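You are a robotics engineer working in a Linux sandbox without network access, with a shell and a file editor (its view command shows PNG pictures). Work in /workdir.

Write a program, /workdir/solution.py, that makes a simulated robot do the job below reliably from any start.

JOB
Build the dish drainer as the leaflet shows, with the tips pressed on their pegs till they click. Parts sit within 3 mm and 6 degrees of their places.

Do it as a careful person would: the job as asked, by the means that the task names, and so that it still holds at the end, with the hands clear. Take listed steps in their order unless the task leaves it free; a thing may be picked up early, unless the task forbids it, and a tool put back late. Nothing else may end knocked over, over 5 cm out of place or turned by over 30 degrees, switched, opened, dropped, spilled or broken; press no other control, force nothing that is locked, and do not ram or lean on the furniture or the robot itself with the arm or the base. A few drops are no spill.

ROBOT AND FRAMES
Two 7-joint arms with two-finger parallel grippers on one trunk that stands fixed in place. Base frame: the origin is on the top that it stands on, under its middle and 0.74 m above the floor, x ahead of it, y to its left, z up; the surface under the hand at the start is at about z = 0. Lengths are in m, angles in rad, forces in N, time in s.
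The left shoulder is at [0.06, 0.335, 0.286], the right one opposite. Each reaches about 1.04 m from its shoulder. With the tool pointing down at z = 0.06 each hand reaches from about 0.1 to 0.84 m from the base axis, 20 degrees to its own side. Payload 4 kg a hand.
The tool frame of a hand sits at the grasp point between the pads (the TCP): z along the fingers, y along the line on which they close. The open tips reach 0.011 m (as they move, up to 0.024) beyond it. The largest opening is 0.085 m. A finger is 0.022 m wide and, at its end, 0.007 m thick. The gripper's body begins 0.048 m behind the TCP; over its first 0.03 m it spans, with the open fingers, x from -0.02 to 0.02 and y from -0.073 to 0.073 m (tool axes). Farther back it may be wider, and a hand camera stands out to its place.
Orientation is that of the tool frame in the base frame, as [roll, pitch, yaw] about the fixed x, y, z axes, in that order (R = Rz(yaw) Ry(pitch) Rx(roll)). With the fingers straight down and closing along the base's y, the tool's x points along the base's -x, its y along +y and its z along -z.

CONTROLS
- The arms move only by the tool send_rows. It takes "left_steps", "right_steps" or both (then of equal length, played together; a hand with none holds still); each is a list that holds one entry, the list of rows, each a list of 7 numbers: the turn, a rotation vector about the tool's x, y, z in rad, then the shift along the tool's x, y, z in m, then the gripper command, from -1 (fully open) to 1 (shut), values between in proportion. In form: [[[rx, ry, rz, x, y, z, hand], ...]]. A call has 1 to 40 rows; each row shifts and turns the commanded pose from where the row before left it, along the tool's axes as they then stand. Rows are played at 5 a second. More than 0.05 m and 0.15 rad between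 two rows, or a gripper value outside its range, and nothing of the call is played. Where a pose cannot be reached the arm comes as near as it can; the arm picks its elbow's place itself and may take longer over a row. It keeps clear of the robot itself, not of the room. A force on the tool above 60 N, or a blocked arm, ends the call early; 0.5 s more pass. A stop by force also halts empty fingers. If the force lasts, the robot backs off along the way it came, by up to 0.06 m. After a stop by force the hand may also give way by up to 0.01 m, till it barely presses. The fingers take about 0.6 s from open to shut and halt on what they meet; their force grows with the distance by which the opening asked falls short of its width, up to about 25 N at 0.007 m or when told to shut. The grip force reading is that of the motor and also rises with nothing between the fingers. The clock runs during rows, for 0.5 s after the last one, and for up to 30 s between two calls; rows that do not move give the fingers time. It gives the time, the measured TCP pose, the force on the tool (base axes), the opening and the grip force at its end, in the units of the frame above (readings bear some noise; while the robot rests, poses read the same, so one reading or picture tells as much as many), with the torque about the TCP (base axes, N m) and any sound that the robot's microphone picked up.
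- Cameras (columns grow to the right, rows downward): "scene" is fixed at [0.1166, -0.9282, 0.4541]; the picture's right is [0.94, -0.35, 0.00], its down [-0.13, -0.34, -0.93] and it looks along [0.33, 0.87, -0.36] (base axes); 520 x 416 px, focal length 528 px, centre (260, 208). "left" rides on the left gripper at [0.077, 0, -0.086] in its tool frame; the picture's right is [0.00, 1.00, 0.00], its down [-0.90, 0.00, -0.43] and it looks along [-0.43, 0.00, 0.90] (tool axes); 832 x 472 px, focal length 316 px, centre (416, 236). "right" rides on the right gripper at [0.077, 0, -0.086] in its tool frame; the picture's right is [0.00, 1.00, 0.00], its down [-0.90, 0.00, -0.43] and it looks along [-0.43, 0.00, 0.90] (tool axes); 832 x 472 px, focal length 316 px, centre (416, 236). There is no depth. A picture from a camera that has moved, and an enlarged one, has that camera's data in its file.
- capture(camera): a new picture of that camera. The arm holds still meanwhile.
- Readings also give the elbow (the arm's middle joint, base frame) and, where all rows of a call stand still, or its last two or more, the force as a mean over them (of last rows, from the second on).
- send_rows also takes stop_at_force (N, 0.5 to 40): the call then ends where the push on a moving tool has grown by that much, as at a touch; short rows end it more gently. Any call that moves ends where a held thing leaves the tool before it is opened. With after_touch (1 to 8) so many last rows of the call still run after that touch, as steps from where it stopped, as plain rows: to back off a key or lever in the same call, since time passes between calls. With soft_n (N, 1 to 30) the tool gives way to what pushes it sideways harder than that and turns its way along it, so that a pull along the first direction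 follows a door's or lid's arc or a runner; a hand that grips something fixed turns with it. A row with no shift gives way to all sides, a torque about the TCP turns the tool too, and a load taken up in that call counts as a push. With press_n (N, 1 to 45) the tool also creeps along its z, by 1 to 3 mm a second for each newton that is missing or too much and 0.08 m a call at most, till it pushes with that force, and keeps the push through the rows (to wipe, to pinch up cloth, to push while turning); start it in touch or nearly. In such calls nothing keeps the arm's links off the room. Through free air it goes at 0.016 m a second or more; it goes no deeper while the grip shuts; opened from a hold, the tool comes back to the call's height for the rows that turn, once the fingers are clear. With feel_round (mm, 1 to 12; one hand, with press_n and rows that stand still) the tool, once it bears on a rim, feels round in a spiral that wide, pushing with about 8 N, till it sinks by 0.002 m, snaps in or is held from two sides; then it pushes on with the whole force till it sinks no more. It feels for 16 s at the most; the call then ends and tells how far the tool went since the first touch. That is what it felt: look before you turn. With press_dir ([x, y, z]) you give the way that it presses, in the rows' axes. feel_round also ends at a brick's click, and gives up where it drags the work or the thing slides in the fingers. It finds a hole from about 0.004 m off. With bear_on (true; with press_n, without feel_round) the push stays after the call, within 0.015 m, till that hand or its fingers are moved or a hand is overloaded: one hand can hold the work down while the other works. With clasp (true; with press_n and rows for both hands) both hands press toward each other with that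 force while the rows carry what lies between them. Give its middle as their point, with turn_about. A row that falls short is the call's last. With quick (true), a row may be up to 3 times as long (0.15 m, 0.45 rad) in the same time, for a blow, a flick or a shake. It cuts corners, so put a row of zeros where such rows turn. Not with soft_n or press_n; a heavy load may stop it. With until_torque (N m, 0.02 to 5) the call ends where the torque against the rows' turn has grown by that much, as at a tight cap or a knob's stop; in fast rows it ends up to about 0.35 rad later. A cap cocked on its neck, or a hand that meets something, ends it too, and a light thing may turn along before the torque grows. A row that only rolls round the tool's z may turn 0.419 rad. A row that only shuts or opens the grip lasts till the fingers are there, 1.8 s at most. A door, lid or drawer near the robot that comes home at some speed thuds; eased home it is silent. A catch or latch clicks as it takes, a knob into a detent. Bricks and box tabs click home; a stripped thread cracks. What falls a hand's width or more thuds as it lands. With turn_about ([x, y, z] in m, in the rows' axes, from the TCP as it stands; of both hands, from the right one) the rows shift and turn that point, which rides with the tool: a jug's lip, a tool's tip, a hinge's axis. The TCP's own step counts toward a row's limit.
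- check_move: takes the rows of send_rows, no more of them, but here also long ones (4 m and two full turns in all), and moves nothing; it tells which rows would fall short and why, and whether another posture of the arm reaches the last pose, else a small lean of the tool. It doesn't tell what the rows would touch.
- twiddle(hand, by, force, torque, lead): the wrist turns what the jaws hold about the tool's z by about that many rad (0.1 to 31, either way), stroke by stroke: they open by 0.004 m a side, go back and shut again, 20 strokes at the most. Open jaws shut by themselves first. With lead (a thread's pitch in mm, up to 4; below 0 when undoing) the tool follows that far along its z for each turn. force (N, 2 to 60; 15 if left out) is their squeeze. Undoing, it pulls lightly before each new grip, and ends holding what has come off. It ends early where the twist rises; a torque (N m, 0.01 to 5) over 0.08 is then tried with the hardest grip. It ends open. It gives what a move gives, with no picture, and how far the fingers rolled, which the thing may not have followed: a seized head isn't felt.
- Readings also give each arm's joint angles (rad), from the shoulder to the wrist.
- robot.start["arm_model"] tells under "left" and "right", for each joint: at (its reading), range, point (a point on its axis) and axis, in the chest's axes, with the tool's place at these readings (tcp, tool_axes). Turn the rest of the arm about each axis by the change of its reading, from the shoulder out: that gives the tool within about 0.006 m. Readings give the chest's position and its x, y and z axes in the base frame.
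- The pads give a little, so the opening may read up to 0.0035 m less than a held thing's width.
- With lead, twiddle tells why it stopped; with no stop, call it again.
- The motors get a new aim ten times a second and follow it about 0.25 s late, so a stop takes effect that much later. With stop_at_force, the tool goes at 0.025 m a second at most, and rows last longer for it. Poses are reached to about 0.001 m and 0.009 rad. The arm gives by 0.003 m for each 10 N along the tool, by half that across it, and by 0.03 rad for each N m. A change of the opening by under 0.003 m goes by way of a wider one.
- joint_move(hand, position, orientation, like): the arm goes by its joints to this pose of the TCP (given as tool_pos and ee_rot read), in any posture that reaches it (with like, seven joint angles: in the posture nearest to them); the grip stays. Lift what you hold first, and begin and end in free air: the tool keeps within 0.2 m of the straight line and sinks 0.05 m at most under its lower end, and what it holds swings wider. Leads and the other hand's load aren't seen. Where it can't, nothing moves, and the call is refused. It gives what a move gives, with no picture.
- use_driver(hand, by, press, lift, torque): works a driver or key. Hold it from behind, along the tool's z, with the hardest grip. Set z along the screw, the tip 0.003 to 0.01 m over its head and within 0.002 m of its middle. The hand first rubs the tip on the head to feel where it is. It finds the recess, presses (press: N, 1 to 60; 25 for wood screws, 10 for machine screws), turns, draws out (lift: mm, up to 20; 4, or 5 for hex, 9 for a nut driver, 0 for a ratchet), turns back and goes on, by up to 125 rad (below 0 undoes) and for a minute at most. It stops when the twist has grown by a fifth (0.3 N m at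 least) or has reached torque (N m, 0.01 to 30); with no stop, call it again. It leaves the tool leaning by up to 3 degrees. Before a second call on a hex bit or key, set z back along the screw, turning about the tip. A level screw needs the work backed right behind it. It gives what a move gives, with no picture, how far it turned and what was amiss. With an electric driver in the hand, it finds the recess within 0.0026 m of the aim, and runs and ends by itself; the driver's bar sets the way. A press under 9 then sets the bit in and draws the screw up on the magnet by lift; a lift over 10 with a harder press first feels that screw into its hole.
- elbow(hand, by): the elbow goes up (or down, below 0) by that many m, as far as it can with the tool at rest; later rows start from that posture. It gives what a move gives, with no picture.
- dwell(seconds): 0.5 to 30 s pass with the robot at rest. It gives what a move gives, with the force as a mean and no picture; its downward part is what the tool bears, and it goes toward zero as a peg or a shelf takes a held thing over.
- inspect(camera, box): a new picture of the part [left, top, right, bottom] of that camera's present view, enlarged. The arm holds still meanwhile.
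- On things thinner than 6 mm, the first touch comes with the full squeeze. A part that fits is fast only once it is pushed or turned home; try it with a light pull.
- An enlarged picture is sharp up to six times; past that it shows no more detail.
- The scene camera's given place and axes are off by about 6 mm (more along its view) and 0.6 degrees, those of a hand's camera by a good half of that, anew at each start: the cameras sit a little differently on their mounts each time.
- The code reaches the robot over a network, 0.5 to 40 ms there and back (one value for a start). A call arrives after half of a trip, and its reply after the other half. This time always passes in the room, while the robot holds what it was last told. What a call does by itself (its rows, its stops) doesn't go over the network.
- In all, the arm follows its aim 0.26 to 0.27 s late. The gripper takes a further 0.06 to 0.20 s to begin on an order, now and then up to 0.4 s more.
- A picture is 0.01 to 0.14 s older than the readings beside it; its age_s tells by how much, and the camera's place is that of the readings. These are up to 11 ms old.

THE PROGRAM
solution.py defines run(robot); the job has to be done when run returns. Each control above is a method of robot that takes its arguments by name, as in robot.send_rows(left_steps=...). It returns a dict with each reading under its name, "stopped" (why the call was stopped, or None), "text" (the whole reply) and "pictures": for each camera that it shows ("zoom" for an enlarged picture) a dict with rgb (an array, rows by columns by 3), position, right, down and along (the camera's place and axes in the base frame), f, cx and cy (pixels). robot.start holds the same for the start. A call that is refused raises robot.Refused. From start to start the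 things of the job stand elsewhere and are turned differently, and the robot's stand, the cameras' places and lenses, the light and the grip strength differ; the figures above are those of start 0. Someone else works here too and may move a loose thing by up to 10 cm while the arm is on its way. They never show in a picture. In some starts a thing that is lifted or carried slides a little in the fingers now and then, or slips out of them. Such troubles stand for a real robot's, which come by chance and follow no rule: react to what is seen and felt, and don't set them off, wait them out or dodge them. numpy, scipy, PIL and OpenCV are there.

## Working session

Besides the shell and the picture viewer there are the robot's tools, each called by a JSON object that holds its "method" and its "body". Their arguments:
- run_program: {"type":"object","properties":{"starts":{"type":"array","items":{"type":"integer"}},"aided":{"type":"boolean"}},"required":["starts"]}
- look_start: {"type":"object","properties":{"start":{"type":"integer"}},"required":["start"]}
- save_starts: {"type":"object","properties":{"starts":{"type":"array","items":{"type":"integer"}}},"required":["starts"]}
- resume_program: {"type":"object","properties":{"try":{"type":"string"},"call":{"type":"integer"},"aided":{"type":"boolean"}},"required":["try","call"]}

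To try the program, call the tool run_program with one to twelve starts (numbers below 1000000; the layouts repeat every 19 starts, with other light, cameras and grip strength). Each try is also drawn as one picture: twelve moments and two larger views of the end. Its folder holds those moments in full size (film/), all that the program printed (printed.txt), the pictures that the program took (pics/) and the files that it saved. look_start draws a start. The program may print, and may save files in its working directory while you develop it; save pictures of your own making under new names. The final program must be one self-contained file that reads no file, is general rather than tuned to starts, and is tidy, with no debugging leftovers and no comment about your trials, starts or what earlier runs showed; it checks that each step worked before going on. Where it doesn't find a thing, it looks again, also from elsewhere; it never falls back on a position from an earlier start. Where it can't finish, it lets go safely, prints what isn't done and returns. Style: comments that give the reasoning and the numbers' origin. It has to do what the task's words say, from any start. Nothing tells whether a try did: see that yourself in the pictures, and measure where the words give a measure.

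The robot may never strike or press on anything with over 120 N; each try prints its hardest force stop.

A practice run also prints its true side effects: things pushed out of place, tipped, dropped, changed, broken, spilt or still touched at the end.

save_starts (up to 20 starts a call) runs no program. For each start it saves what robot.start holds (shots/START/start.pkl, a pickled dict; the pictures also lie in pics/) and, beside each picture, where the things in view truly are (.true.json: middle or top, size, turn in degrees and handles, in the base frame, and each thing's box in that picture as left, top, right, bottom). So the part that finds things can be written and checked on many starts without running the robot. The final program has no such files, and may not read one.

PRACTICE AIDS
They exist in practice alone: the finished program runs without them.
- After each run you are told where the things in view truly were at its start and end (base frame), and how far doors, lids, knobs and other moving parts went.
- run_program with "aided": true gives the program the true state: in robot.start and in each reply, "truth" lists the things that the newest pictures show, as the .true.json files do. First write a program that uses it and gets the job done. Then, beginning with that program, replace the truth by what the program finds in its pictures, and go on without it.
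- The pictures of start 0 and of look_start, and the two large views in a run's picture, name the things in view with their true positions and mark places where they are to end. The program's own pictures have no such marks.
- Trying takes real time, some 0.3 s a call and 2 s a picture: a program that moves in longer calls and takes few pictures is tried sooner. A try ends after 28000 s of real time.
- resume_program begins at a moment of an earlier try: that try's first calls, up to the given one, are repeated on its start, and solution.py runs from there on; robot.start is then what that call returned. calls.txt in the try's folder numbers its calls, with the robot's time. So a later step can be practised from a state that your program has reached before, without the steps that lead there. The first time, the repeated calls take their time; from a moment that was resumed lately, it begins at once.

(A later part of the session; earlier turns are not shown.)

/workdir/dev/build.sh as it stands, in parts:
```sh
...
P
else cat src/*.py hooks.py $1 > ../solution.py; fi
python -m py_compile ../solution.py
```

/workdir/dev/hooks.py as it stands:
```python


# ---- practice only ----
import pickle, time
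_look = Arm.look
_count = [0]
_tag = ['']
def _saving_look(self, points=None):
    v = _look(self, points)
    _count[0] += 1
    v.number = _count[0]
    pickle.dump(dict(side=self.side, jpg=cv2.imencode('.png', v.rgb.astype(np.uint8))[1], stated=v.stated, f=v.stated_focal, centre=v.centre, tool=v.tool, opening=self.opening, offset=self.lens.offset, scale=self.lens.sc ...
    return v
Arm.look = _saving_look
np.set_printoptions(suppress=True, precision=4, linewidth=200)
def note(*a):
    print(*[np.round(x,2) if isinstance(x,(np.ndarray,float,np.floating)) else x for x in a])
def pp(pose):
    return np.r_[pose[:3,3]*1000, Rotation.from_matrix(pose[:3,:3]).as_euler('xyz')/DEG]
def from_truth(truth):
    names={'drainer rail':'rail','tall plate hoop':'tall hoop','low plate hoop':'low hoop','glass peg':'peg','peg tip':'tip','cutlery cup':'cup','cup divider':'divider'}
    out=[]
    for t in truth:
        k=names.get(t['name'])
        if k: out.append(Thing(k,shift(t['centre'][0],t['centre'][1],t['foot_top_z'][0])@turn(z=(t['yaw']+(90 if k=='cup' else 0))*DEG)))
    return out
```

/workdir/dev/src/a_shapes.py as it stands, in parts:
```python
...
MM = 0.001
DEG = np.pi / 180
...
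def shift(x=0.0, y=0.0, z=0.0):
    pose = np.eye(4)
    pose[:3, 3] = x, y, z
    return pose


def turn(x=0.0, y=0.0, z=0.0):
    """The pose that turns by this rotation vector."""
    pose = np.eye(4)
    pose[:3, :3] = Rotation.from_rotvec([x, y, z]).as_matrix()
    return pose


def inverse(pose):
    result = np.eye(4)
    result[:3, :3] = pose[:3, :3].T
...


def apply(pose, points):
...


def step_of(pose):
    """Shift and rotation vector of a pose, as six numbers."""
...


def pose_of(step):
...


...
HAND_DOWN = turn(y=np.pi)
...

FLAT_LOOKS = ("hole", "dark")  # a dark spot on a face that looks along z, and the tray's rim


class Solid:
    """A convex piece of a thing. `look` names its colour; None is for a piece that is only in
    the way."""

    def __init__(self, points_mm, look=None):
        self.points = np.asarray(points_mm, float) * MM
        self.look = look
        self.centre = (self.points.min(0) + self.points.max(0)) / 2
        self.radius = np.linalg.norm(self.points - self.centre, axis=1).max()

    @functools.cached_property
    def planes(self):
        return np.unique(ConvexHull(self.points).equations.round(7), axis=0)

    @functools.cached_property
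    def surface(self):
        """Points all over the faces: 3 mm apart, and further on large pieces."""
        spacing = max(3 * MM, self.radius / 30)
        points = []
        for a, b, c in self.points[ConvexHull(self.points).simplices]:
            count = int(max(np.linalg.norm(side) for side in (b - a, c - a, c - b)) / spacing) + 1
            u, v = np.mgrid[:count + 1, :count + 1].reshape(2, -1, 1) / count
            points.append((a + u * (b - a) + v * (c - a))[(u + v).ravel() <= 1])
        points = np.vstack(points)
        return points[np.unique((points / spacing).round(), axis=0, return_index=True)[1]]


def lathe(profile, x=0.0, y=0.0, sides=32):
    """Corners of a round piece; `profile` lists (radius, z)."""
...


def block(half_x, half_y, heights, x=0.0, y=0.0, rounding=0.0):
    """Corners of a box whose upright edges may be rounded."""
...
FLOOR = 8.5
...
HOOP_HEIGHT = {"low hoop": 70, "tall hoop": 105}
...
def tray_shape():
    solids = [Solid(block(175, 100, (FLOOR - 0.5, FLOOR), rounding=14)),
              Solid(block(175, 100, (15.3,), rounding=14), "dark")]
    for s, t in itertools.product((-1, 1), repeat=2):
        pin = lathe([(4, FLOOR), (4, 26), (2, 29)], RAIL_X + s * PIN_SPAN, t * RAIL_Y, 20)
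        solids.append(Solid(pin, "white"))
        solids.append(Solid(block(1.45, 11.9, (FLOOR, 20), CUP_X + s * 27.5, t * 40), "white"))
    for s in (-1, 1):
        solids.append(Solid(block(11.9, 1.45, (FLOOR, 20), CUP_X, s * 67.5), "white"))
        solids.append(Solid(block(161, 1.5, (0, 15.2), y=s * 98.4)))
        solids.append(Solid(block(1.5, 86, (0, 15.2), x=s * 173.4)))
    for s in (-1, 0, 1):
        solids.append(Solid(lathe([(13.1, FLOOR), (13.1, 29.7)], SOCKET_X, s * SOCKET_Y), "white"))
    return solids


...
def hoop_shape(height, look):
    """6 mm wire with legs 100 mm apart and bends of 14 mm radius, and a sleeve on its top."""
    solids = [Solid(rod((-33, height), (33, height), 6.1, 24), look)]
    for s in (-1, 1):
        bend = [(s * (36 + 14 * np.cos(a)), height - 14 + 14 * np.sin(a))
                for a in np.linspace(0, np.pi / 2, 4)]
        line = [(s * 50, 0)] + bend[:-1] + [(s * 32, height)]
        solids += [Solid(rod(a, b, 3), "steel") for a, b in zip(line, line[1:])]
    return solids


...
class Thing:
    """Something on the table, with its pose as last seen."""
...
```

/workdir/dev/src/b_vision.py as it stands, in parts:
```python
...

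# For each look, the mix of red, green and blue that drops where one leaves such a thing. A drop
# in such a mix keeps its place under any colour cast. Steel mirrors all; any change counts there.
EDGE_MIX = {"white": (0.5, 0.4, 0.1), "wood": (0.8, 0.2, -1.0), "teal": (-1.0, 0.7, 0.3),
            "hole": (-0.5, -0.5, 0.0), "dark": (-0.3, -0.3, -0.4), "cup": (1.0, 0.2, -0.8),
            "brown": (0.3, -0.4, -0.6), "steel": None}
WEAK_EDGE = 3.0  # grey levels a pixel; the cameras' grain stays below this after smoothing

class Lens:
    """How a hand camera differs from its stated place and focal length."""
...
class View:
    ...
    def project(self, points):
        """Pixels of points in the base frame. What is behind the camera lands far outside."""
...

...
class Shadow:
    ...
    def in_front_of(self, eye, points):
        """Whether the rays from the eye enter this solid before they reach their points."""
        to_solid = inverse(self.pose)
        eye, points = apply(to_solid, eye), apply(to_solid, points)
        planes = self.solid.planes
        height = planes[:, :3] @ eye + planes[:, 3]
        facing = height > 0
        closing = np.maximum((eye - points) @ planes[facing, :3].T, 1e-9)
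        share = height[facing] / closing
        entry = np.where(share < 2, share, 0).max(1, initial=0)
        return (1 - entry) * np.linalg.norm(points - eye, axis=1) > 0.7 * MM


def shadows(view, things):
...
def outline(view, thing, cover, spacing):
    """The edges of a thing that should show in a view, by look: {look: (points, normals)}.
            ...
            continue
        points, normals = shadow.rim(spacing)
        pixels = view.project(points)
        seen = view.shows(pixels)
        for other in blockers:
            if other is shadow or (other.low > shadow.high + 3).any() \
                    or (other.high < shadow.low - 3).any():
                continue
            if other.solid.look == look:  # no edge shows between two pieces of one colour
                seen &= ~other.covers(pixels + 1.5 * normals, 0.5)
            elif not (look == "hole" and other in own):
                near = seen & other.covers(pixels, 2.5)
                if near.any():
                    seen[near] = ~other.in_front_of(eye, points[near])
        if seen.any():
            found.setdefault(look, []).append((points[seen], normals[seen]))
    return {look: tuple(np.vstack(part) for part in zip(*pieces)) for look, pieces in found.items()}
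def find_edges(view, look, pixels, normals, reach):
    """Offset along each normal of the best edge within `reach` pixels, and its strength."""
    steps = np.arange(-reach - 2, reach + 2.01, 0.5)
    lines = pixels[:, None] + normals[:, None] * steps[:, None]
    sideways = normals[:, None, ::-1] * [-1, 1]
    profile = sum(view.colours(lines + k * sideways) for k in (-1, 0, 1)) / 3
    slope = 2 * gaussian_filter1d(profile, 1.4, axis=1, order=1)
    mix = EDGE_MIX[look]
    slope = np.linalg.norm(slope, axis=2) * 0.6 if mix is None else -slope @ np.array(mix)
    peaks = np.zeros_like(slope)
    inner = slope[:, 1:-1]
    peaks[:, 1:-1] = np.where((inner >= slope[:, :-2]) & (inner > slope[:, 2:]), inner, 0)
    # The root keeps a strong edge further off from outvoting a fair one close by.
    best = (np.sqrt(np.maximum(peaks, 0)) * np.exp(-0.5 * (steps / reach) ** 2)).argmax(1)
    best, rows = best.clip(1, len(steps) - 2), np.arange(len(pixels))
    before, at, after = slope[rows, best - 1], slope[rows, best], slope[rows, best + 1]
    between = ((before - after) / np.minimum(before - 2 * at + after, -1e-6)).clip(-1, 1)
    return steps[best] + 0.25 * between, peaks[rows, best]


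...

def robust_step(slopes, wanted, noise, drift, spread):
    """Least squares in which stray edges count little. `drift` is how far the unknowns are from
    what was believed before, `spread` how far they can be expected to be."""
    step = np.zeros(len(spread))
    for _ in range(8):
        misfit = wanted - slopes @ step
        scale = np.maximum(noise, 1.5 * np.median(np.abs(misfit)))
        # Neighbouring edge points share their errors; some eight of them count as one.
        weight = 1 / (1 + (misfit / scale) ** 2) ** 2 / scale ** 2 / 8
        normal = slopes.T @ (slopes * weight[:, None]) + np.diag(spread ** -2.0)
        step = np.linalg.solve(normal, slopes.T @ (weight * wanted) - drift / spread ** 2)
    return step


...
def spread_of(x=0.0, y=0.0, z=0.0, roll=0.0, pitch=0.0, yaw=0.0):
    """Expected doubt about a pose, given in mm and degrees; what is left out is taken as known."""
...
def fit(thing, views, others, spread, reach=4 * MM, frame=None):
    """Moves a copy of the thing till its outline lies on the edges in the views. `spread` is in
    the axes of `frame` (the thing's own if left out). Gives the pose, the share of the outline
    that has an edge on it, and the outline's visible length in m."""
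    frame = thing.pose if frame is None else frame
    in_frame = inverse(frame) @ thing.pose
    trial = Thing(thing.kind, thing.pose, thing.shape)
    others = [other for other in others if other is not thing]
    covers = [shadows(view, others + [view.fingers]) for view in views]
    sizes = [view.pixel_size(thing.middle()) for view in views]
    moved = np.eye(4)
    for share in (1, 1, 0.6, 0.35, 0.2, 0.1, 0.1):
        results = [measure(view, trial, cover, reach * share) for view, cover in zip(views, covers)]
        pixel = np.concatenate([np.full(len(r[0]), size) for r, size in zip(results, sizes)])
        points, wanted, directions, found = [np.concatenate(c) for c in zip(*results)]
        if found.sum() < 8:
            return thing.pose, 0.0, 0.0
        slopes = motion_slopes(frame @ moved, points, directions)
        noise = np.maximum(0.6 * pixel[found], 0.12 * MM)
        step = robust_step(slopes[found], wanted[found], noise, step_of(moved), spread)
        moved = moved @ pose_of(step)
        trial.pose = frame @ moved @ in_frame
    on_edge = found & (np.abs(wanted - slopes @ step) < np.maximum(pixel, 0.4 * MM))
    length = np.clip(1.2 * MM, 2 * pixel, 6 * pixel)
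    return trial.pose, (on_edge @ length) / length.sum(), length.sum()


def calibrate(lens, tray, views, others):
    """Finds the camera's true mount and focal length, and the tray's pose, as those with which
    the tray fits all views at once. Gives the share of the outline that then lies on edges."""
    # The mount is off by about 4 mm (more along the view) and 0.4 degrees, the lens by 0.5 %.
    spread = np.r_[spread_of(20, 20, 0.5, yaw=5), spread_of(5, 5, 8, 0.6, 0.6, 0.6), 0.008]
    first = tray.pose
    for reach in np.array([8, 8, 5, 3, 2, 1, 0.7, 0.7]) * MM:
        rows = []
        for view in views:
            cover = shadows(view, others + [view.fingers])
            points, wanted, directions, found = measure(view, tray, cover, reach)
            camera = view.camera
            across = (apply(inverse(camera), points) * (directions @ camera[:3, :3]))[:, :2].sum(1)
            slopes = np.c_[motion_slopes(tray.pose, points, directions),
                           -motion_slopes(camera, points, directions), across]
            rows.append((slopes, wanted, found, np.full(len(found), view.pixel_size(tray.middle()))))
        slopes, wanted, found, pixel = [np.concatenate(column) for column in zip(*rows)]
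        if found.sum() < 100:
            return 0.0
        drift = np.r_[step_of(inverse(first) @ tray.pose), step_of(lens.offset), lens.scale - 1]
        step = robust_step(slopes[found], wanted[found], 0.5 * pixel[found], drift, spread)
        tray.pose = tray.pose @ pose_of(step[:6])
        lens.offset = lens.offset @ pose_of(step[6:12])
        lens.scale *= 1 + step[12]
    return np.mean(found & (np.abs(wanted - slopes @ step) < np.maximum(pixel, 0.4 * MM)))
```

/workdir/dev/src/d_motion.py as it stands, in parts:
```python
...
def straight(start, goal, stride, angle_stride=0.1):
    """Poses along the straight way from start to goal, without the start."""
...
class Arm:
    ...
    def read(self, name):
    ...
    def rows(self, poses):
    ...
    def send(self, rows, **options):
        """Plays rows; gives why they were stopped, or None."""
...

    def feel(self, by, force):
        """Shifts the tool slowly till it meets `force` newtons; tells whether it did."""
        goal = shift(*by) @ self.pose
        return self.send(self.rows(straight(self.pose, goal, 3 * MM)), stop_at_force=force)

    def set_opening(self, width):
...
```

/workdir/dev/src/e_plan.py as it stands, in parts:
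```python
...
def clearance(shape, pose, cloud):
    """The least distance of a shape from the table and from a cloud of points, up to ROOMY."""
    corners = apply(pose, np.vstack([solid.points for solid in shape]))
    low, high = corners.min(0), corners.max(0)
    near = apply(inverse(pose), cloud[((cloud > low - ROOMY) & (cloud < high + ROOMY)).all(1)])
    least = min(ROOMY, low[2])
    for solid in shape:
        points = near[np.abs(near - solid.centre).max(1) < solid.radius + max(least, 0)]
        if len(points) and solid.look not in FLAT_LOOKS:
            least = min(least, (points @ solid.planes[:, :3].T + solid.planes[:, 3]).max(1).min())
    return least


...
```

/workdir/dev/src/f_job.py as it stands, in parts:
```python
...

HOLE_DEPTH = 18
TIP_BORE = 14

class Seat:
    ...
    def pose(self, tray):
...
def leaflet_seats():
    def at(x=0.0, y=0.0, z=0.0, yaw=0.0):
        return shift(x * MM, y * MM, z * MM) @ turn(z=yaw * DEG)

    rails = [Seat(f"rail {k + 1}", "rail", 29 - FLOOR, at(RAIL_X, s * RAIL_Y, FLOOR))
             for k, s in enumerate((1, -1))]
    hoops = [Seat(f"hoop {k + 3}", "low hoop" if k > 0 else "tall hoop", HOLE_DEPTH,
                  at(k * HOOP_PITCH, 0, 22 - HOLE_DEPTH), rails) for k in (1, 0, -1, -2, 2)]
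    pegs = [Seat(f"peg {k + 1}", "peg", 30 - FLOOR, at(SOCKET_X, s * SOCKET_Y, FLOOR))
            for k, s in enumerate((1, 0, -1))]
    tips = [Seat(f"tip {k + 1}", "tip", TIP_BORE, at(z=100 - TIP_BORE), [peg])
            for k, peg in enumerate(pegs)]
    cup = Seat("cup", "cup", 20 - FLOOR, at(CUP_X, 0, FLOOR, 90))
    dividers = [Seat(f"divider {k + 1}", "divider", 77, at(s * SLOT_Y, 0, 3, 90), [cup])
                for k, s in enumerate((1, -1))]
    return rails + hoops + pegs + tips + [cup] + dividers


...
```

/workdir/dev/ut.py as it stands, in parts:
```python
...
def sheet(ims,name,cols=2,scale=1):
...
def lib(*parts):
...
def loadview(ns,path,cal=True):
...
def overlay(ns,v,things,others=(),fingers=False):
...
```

View /workdir/tmp/a.png

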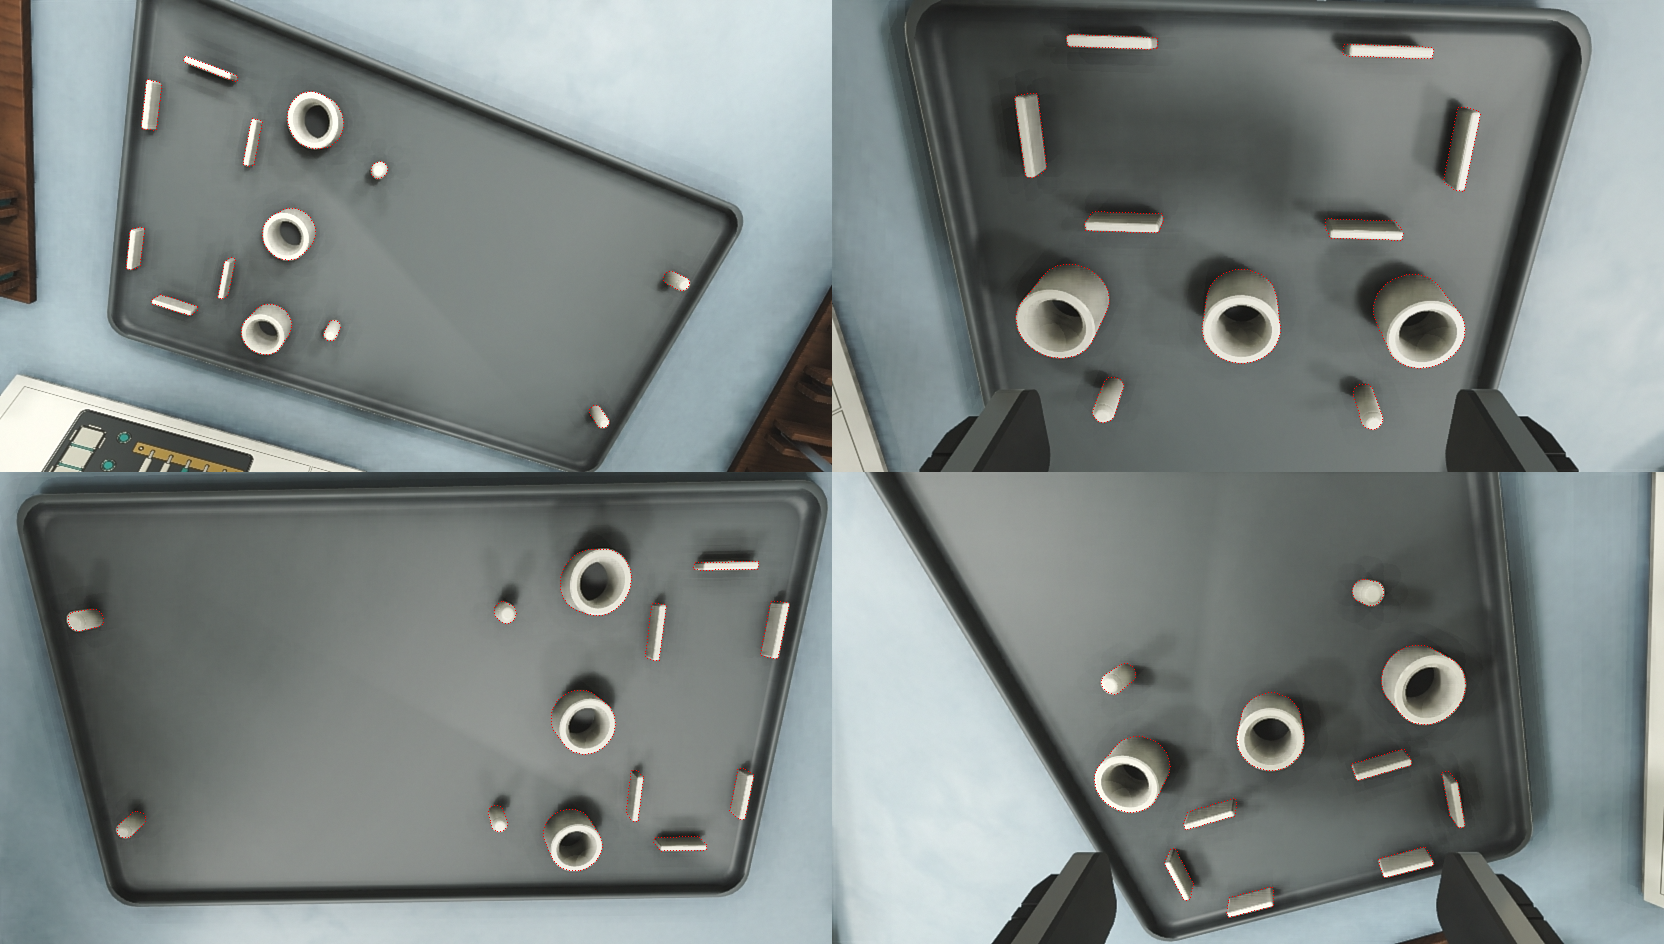

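```bash
cd /workdir/dev; python - <<'E'
p='src/a_shapes.py'; s=open(p).read()
s=s.replace('''    solids = [Solid(block(175, 100, (FLOOR - 0.5, FLOOR), rounding=14)),
              Solid(block(175, 100, (15.3,), rounding=14), "dark")]
''','''    solids = [Solid(block(175, 100, (FLOOR - 0.5, FLOOR), rounding=14))]
''')
s=s.replace('''FLAT_LOOKS = ("hole", "dark")  # a dark spot on a face that looks along z, and the tray's rim


''','')
s=s.replace('''    the way."""

    def __init__(self, points_mm''','''    the way. A "hole" is a flat dark spot on a face that looks along the thing's z."""

    def __init__(self, points_mm''')
s=s.replace('solid.look not in FLAT_LOOKS','solid.look != "hole"')
open(p,'w').write(s)
for p in ('src/b_vision.py','src/e_plan.py'):
    s=open(p).read(); s=s.replace('.look not in FLAT_LOOKS','.look != "hole"').replace(' "dark": (-0.3, -0.3, -0.4),',''); open(p,'w').write(s)
p='hooks.py'; s=open(p).read()
s+='''
_fit = fit
_fits = []
def fit(thing, views, others, spread, reach=4 * MM, frame=None):
    r = _fit(thing, views, others, spread, reach, frame)
    with open('fits.pkl', 'ab') as f:
        pickle.dump(dict(kind=thing.kind, start=thing.pose, views=[v.number for v in views], others=[(o.kind, o.pose) for o in others if o is not thing], spread=spread, reach=reach, frame=frame, result=r), f)
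    return r
'''
open(p,'w').write(s)
E
cd ..; cat > tmp/t5.py <<'E'
import sys,time; sys.path.insert(0,'/workdir/dev')
from ut import *
ns=lib('a','b','d'); globals().update(ns)
np.set_printoptions(suppress=True,precision=2)
def pp(pose): return np.r_[pose[:3,3]*1000, Rotation.from_matrix(pose[:3,:3]).as_euler('xyz')/DEG]
L=lambda k: loadview(ns,f'/workdir/runs/010_start0/v{k:03d}.pkl')
tray=Thing('tray',shift(0.414,0.0303,0)@turn(z=-90*DEG))
ims=[]
v=L(78); cup=Thing('cup',tray.pose@shift(0.135,0,0.0085+0.0155)@turn(z=90*DEG))
tray.pose,s,l=fit(tray,[v],[cup],spread_of(1.5,1.5,0,yaw=.4)); print(pp(tray.pose),s,l)
cup.pose,s,l=fit(cup,[v],[tray],spread_of(2,2,1,1,1,1)); print(pp(inverse(tray.pose)@cup.pose),s,l)
ims.append(overlay(ns,v,[cup,tray],fingers=True))
v=L(76); c=Thing('cup',shift(.5066,-.3641)@turn(z=-19.4*DEG)); c.pose,s,l=fit(c,[v],[],spread_of(2,2,.3,0,0,1)); print(pp(c.pose),s,l)
ims.append(overlay(ns,v,[c]))
v=L(63); peg=Thing('peg',shift(.4765,-.0455,.0085)); tip=Thing('tip',peg.pose@shift(z=.086+.0171))
peg.pose,s,l=fit(peg,[v],[tip,tray],spread_of(2,2,0)); tip.pose,s,l=fit(tip,[v],[peg],spread_of(2,2,1)); print(s,l)
ims.append(overlay(ns,v,[peg,tip,tray],fingers=True))
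v=L(28); h=Thing('tall hoop',shift(.4143,.088,.0125+.0214)); h.pose,s,l=fit(h,[v],[],spread_of(2,2,1,1,1,1)); print(s,l)
ims.append(overlay(ns,v,[h],fingers=True))
sheet(ims,'a')
E
python tmp/t5.py
```

```text
[414.    30.38   0.     0.    -0.   -90.  ] 0.48309178743961373 0.2484
[135.78  -0.45  24.08  -0.1    0.06  89.61] 0.9826589595375725 0.2076
[ 506.58 -364.13    0.15    0.      0.    -19.41] 0.9250398724082933 0.7524
0.35714285714285715 0.0672
0.7079646017699114 0.2712
```

View /workdir/tmp/a.png

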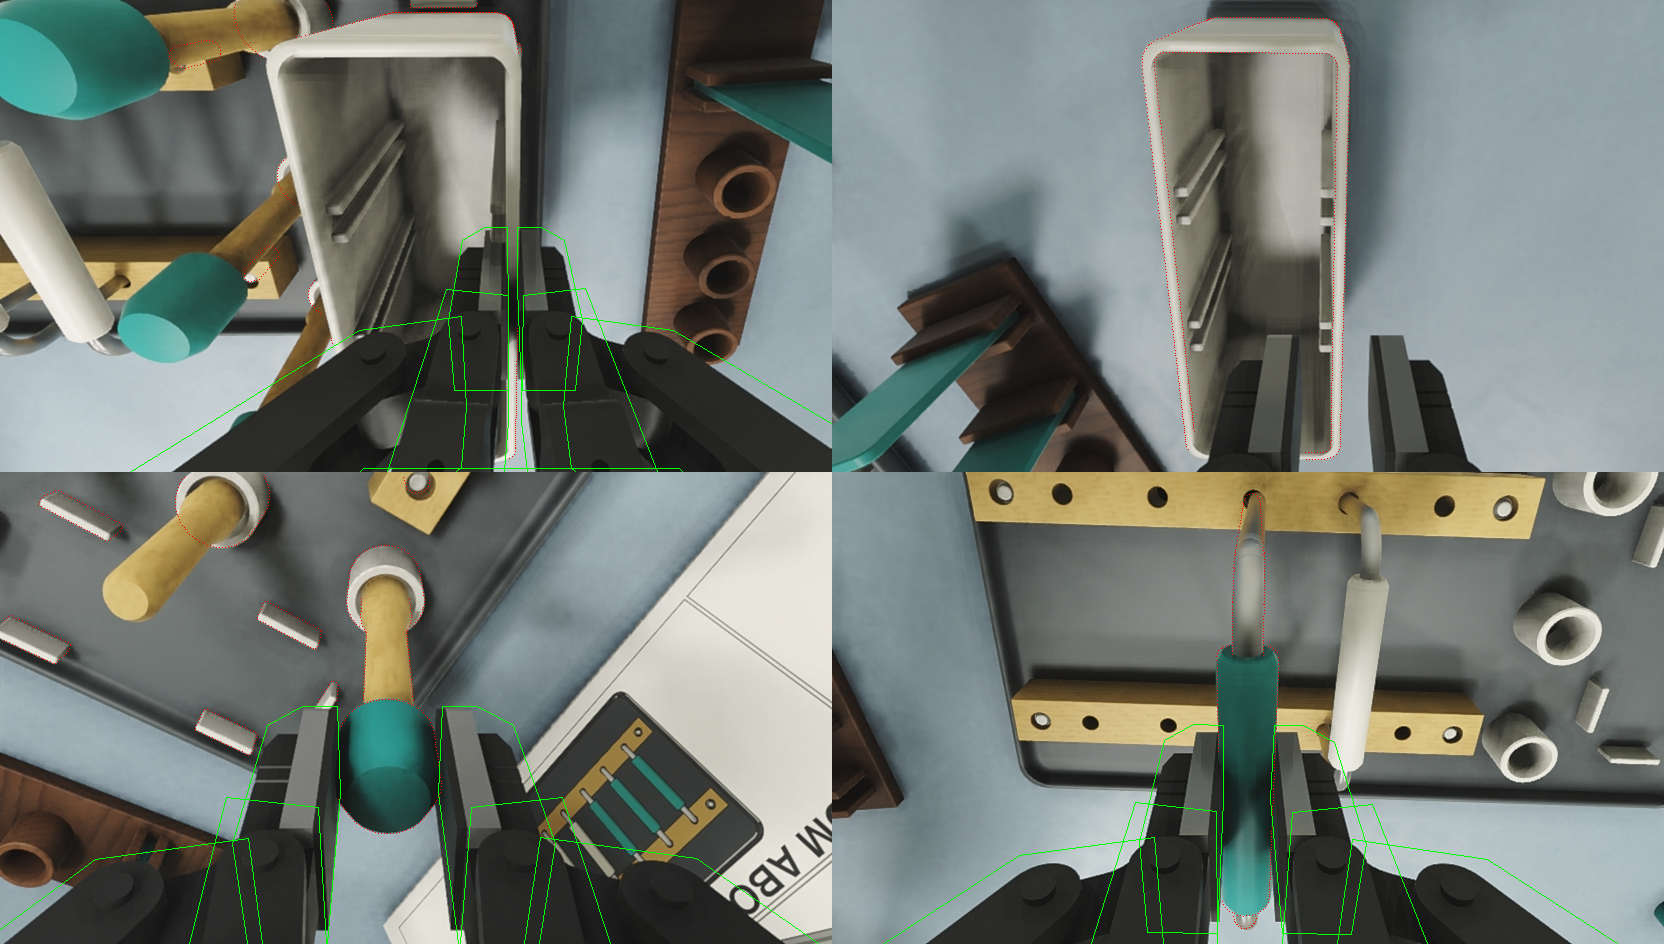

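```bash
cd /workdir; cat > tmp/t6.py <<'E'
import sys,time; sys.path.insert(0,'/workdir/dev')
from ut import *
ns=lib('a','b','d'); globals().update(ns)
np.set_printoptions(suppress=True,precision=2,linewidth=200)
def pp(pose): return np.r_[pose[:3,3]*1000, Rotation.from_matrix(pose[:3,:3]).as_euler('xyz')/DEG]
L=lambda k: loadview(ns,f'/workdir/runs/010_start0/v{k:03d}.pkl')
def crop(v,t,others=(),z=3,half=(138,78)):
    im=cv2.resize(v.rgb.astype(np.uint8),None,fx=z,fy=z,interpolation=cv2.INTER_CUBIC)
    cover=shadows(v,list(others)+[v.fingers])
    for look,(P,n) in outline(v,t,cover,3).items():
        px=v.project(P); off,st=find_edges(v,look,px,n,4.0)
        for q,e,s in zip(px,px+n*off[:,None],st):
            cv2.circle(im,tuple(((q+.5)*z-.5).round().astype(int)),1,(255,0,0),-1)
            cv2.circle(im,tuple(((e+.5)*z-.5).round().astype(int)),1,(0,255,0) if s>3 else (0,0,255),-1)
    return im
v=L(63); peg=Thing('peg',shift(.4765,-.0455,.0085)); tip=Thing('tip',peg.pose@shift(z=.086+.0171))
tip.pose,s,l=fit(tip,[v],[peg],spread_of(2,2,1)); print(pp(inverse(v.tool)@tip.pose),s,l)
a=crop(v,tip,[peg])[630:1110,900:1460]
tip.pose,s,l=fit(tip,[v],[peg],spread_of(5,5,10)); print(pp(inverse(v.tool)@tip.pose),s,l)
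tray=Thing('tray',shift(0.414,0.0303,0)@turn(z=-90*DEG))
v=L(78); cup=Thing('cup',tray.pose@shift(0.135,0,0.0085+0.0155)@turn(z=90*DEG))
cup.pose,s,l=fit(cup,[v],[tray],spread_of(2,2,1,1,1,1))
b=crop(v,cup,[tray])[0:480,750:1650]
v=L(28); h=Thing('tall hoop',shift(.4143,.088,.0125+.0214)); h.pose,s,l=fit(h,[v],[],spread_of(2,2,1,1,1,1))
c=crop(v,h)[0:600,1000:1500]
v=L(23); d=cv2.resize(v.rgb.astype(np.uint8)[0:100,341:491],None,fx=6,fy=6,interpolation=cv2.INTER_CUBIC)
sheet([a,b,c,d],'a')
E
python tmp/t6.py
```

```text
[  -1.15   -0.61   27.34 -179.94   -0.16  121.21] 0.35714285714285715 0.0672
[  -1.69   -0.6    28.28 -179.94   -0.16  121.21] 0.3888888888888889 0.0648
```

View /workdir/tmp/a.png

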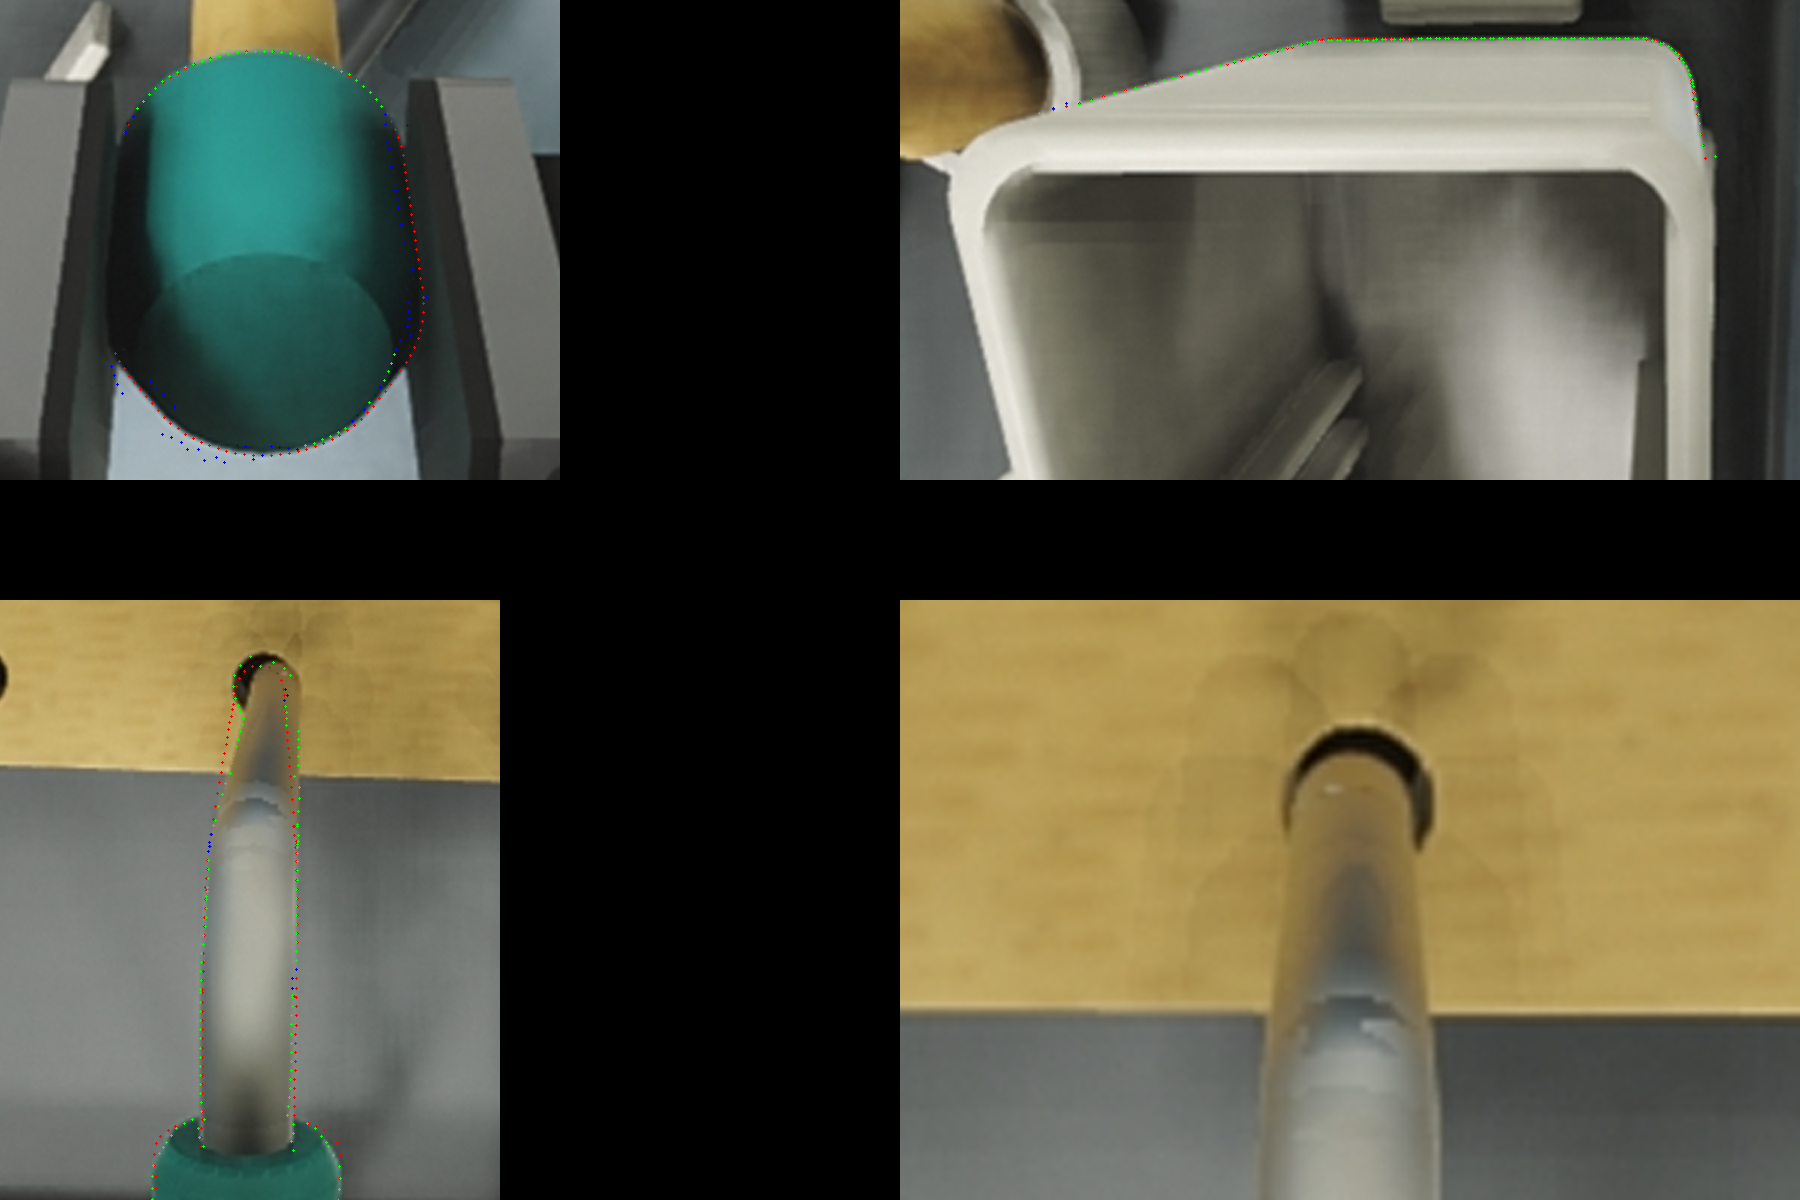

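```bash
cd /workdir/dev; python - <<'E'
p='src/b_vision.py'; s=open(p).read()
s=s.replace('''        closing = np.maximum((eye - points) @ planes[facing, :3].T, 1e-9)
        share = height[facing] / closing
        entry = np.where(share < 2, share, 0).max(1, initial=0)
        return (1 - entry) * np.linalg.norm(points - eye, axis=1) > 0.7 * MM
''','''        lengths = np.linalg.norm(points - eye, axis=1)
        rays = (points - eye) / lengths[:, None]
        entry = (height[facing] / np.maximum(-rays @ planes[facing, :3].T, 1e-9)).max(1, initial=0)
        # A ray that only grazes the solid passes it at its far end at the latest.
        return np.minimum(entry, (rays @ (self.solid.points - eye).T).max(1)) < lengths - 0.7 * MM
''')
a=s.index('# For each look, the mix'); b=s.index('WEAK_EDGE')
s=s[:a]+'''# For each look, the mixes of red, green and blue that drop where one leaves such a thing. A drop
# in such a mix keeps its place under any colour cast. Between the fingers teal goes nearly black.
BRIGHT, DARK = np.array([0.5, 0.4, 0.1]), np.array([-0.5, -0.5, 0.0])
EDGE_MIXES = {"white": [BRIGHT], "steel": [BRIGHT], "hole": [DARK], "wood": [(0.8, 0.2, -1.0)],
              "teal": [(-1.0, 0.7, 0.3), 0.3 * DARK], "cup": [(1.0, 0.2, -0.8)],
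              "brown": [(0.3, -0.4, -0.6)]}
'''+s[b:]
s=s.replace('''    mix = EDGE_MIX[look]
    slope = np.linalg.norm(slope, axis=2) * 0.6 if mix is None else -slope @ np.array(mix)
''','''    slope = (-slope @ np.transpose(EDGE_MIXES[look])).max(2)
''')
open(p,'w').write(s)
p='src/d_motion.py'; s=open(p).read()
s=s.replace('''    def feel(self, by, force):
        """Shifts the tool slowly till it meets `force` newtons; tells whether it did."""
        goal = shift(*by) @ self.pose
        return self.send(self.rows(straight(self.pose, goal, 3 * MM)), stop_at_force=force)
''','''    def feel(self, by, force, stride=3 * MM):
        """Shifts the tool till it meets `force` newtons; tells whether it did. The arm stops a
        row late, so a short `stride` makes the touch gentle."""
        goal = shift(*by) @ self.pose
        return self.send(self.rows(straight(self.pose, goal, stride)), stop_at_force=force)
''')
open(p,'w').write(s)
p='src/f_job.py'; s=open(p).read()
s=s.replace('HOLE_DEPTH = 18','HOLE_DEPTH = 22').replace('TIP_BORE = 14','TIP_BORE = 14.4').replace('"divider", 77,','"divider", 76.5,')
open(p,'w').write(s)
E
cd ..; python tmp/t6.py
```

```text
[  -1.21   -0.63   27.53 -179.94   -0.16  121.21] 0.7592592592592593 0.0648
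[  -1.27   -0.63   27.62 -179.94   -0.16  121.21] 0.7592592592592593 0.0648
```

View /workdir/tmp/a.png

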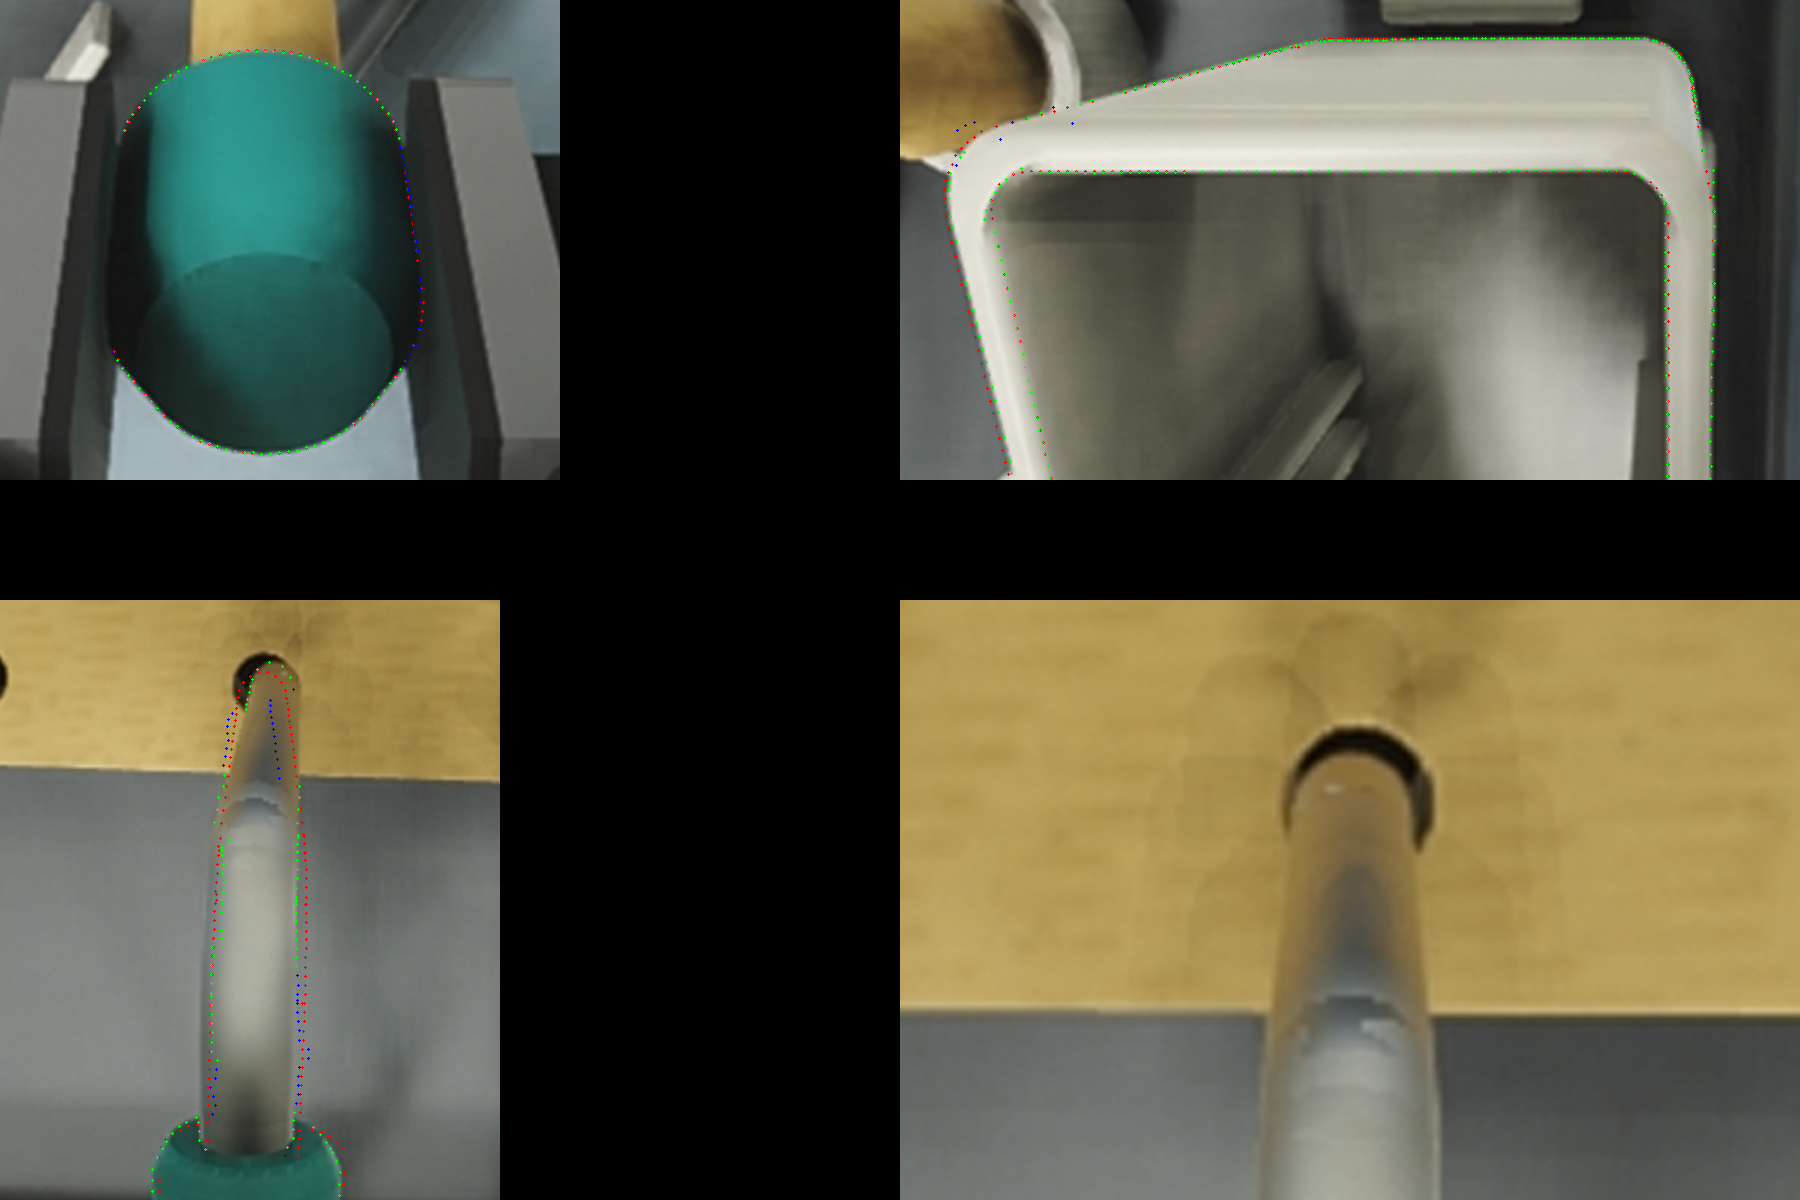

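```bash
cd /workdir/dev; python - <<'E'
p='src/b_vision.py'; s=open(p).read()
a=s.index('# For each look, the mix'); b=s.index('WEAK_EDGE')
s=s[:a]+'''# For each look, the mixes of red, green and blue that drop where one leaves such a thing. A drop
# in such a mix keeps its place under any colour cast. Between the fingers teal goes nearly black.
# Steel mirrors what is round it, so either way counts; a leg's end is only clear over its hole.
BRIGHT, DARK = np.array([0.5, 0.4, 0.1]), np.array([-0.5, -0.5, 0.0])
EDGE_MIXES = {"white": [BRIGHT], "hole": [DARK], "wood": [(0.8, 0.2, -1.0)],
              "teal": [(-1.0, 0.7, 0.3), 0.3 * DARK], "cup": [(1.0, 0.2, -0.8)],
              "brown": [(0.3, -0.4, -0.6)], "steel": [BRIGHT, DARK], "steel end": [BRIGHT]}
'''+s[b:]
s=s.replace('''            if other.solid.look == look:  # no edge shows between two pieces of one colour''','''            if other.solid.stuff == shadow.solid.stuff:  # no edge shows within one colour''')
s=s.replace('''def robust_step(slopes, wanted, noise, drift, spread):
    """Least squares in which stray edges count little. `drift` is how far the unknowns are from
    what was believed before, `spread` how far they can be expected to be."""''','''def robust_step(slopes, wanted, noise, reach, drift, spread):
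    """Least squares in which edges count little that stray by a good part of `reach`. `drift` is
    how far the unknowns are from what was believed before, `spread` how far they may well be."""''')
s=s.replace('''        scale = np.maximum(noise, 1.5 * np.median(np.abs(misfit)))
''','''        scale = np.maximum(noise, 1.5 * np.median(np.abs(misfit)))
        tolerance = np.maximum(scale, 0.4 * reach)
''').replace('(misfit / scale) ** 2) ** 2','(misfit / tolerance) ** 2) ** 2')
s=s.replace('''noise, step_of(moved), spread)''','''noise, reach * share, step_of(moved),
                           spread)''').replace('0.5 * pixel[found], drift, spread)','0.5 * pixel[found], reach, drift, spread)')
open(p,'w').write(s)
p='src/a_shapes.py'; s=open(p).read()
s=s.replace('''        self.look = look
''','''        self.look = look
        self.stuff = look and look.split()[0]
''')
s=s.replace('''        line = [(s * 50, 0)] + bend[:-1] + [(s * 32, height)]
''','''        solids.append(Solid(lathe([(1.2, 0.2), (2.4, 1.2), (3, 3), (3, 40)], s * 50, sides=16),
                            "steel end"))
        line = [(s * 50, 39)] + bend[:-1] + [(s * 32, height)]
''').replace('''"""6 mm wire with legs 100 mm apart and bends of 14 mm radius, and a sleeve on its top."""''','''"""6 mm wire with round-ended legs 100 mm apart, bends of 14 mm radius and a sleeve on top."""''')
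open(p,'w').write(s)
E
cd ..; cat > tmp/t7.py <<'E'
import sys,time; sys.path.insert(0,'/workdir/dev')
from ut import *
ns=lib('a','b','d'); globals().update(ns)
np.set_printoptions(suppress=True,precision=2,linewidth=200)
def pp(pose): return np.r_[pose[:3,3]*1000, Rotation.from_matrix(pose[:3,:3]).as_euler('xyz')/DEG]
lens=Lens(); lens.offset=pose_of(np.array([-0.46,0.31,5.6,2.89,-3.73,0.49])/1000)
def L(k):
    v=loadview(ns,f'/workdir/runs/010_start0/v{k:03d}.pkl'); v.lens=lens; return v
def crop(v,t,others=(),z=4):
    im=cv2.resize(v.rgb.astype(np.uint8),None,fx=z,fy=z,interpolation=cv2.INTER_CUBIC)
    cover=shadows(v,list(others)+[v.fingers])
    for look,(P,n) in outline(v,t,cover,3).items():
        for q in v.project(P): cv2.circle(im,tuple(((q+.5)*z-.5).round().astype(int)),1,(255,0,0),-1)
    return im
tray=Thing('tray',shift(0.4147,0.0303,0)@turn(z=-90*DEG)); ims=[]
for k in (22,23,27,28,32,33,37,38,42,43):
    v=L(k); kind='low hoop' if k in (22,23,42,43) else 'tall hoop'; H=HOOP_HEIGHT[kind]*MM
    frame=v.tool@shift(z=0.0094)
    h=Thing(kind,frame@HAND_DOWN@shift(z=-H))
    rails=[Thing('rail',tray.pose@shift(-.058,s*.05,.0085)) for s in (1,-1)]
    h.pose,s,l=fit(h,[v],rails,spread_of(2,.7,1,2,2,.7),frame=frame)
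    for r in rails: r.pose,_,_=fit(r,[v],rails+[h,tray],spread_of(1.5,1.5,0,yaw=.4))
    holes=[[apply(r.pose,[i*.036,0,.022]) for i in range(-2,3)] for r in rails]
    e=[min((apply(h.pose,[sx*.05,0,0])-q for hs in holes for q in hs),key=np.linalg.norm)*1000 for sx in (-1,1)]
    print(k,step_of(inverse(frame)@h.pose@shift(z=H)@HAND_DOWN)*[1e3,1e3,1e3,57.3,57.3,57.3],round(s,2),round(l,2),e)
    ims.append(crop(v,h,rails)[0:700,1664-180:1664+180])
sheet(ims,'a',5)
E
python tmp/t7.py
```

```text
22 [-1.33  0.16 -0.92 -0.6   0.22  0.16] 0.78 0.25 [array([ 0.28, -0.67, 20.08]), array([ 0.04,  3.03, 19.42])]
23 [-1.14  0.18 -0.94 -0.56  0.03  0.12] 0.81 0.26 [array([0.66, 0.31, 4.8 ]), array([ 0.31, -0.04,  4.32])]
27 [ 1.35  0.14  0.64 -2.41  0.19  0.2 ] 0.78 0.29 [array([ 0.8 , -3.28, 15.18]), array([ 0.9 , -4.52, 14.96])]
28 [ 1.5   0.16  0.38 -2.4   0.03  0.1 ] 0.78 0.29 [array([ 0.59, -1.53,  4.09]), array([ 0.67, -3.79,  3.84])]
32 [ 0.14  0.21  0.19 -2.09  0.06  0.12] 0.79 0.29 [array([-1.38, -2.93, 17.76]), array([-0.47, -4.51, 17.66])]
33 [ 0.1   0.17  0.22 -2.1   0.05  0.08] 0.79 0.29 [array([-0.69,  1.46,  4.84]), array([ 0.18, -0.64,  4.44])]
37 [ 1.12  0.17  0.39 -1.4   0.07  0.13] 0.84 0.29 [array([-0.58, -0.54, 17.04]), array([-0.47, -2.  , 17.31])]
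38 [ 1.01  0.19  0.46 -1.4  -0.    0.12] 0.83 0.29 [array([1.15, 0.67, 3.44]), array([ 1.35, -0.94,  3.95])]
42 [-0.23  0.18 -0.48  0.04  0.32  0.12] 0.82 0.26 [array([ 1.56, -0.  , 17.15]), array([ 2.  , -1.64, 16.35])]
43 [-0.22  0.18 -0.45  0.02  0.25  0.08] 0.81 0.26 [array([0.49, 1.34, 5.12]), array([ 0.89, -0.83,  3.9 ])]
```

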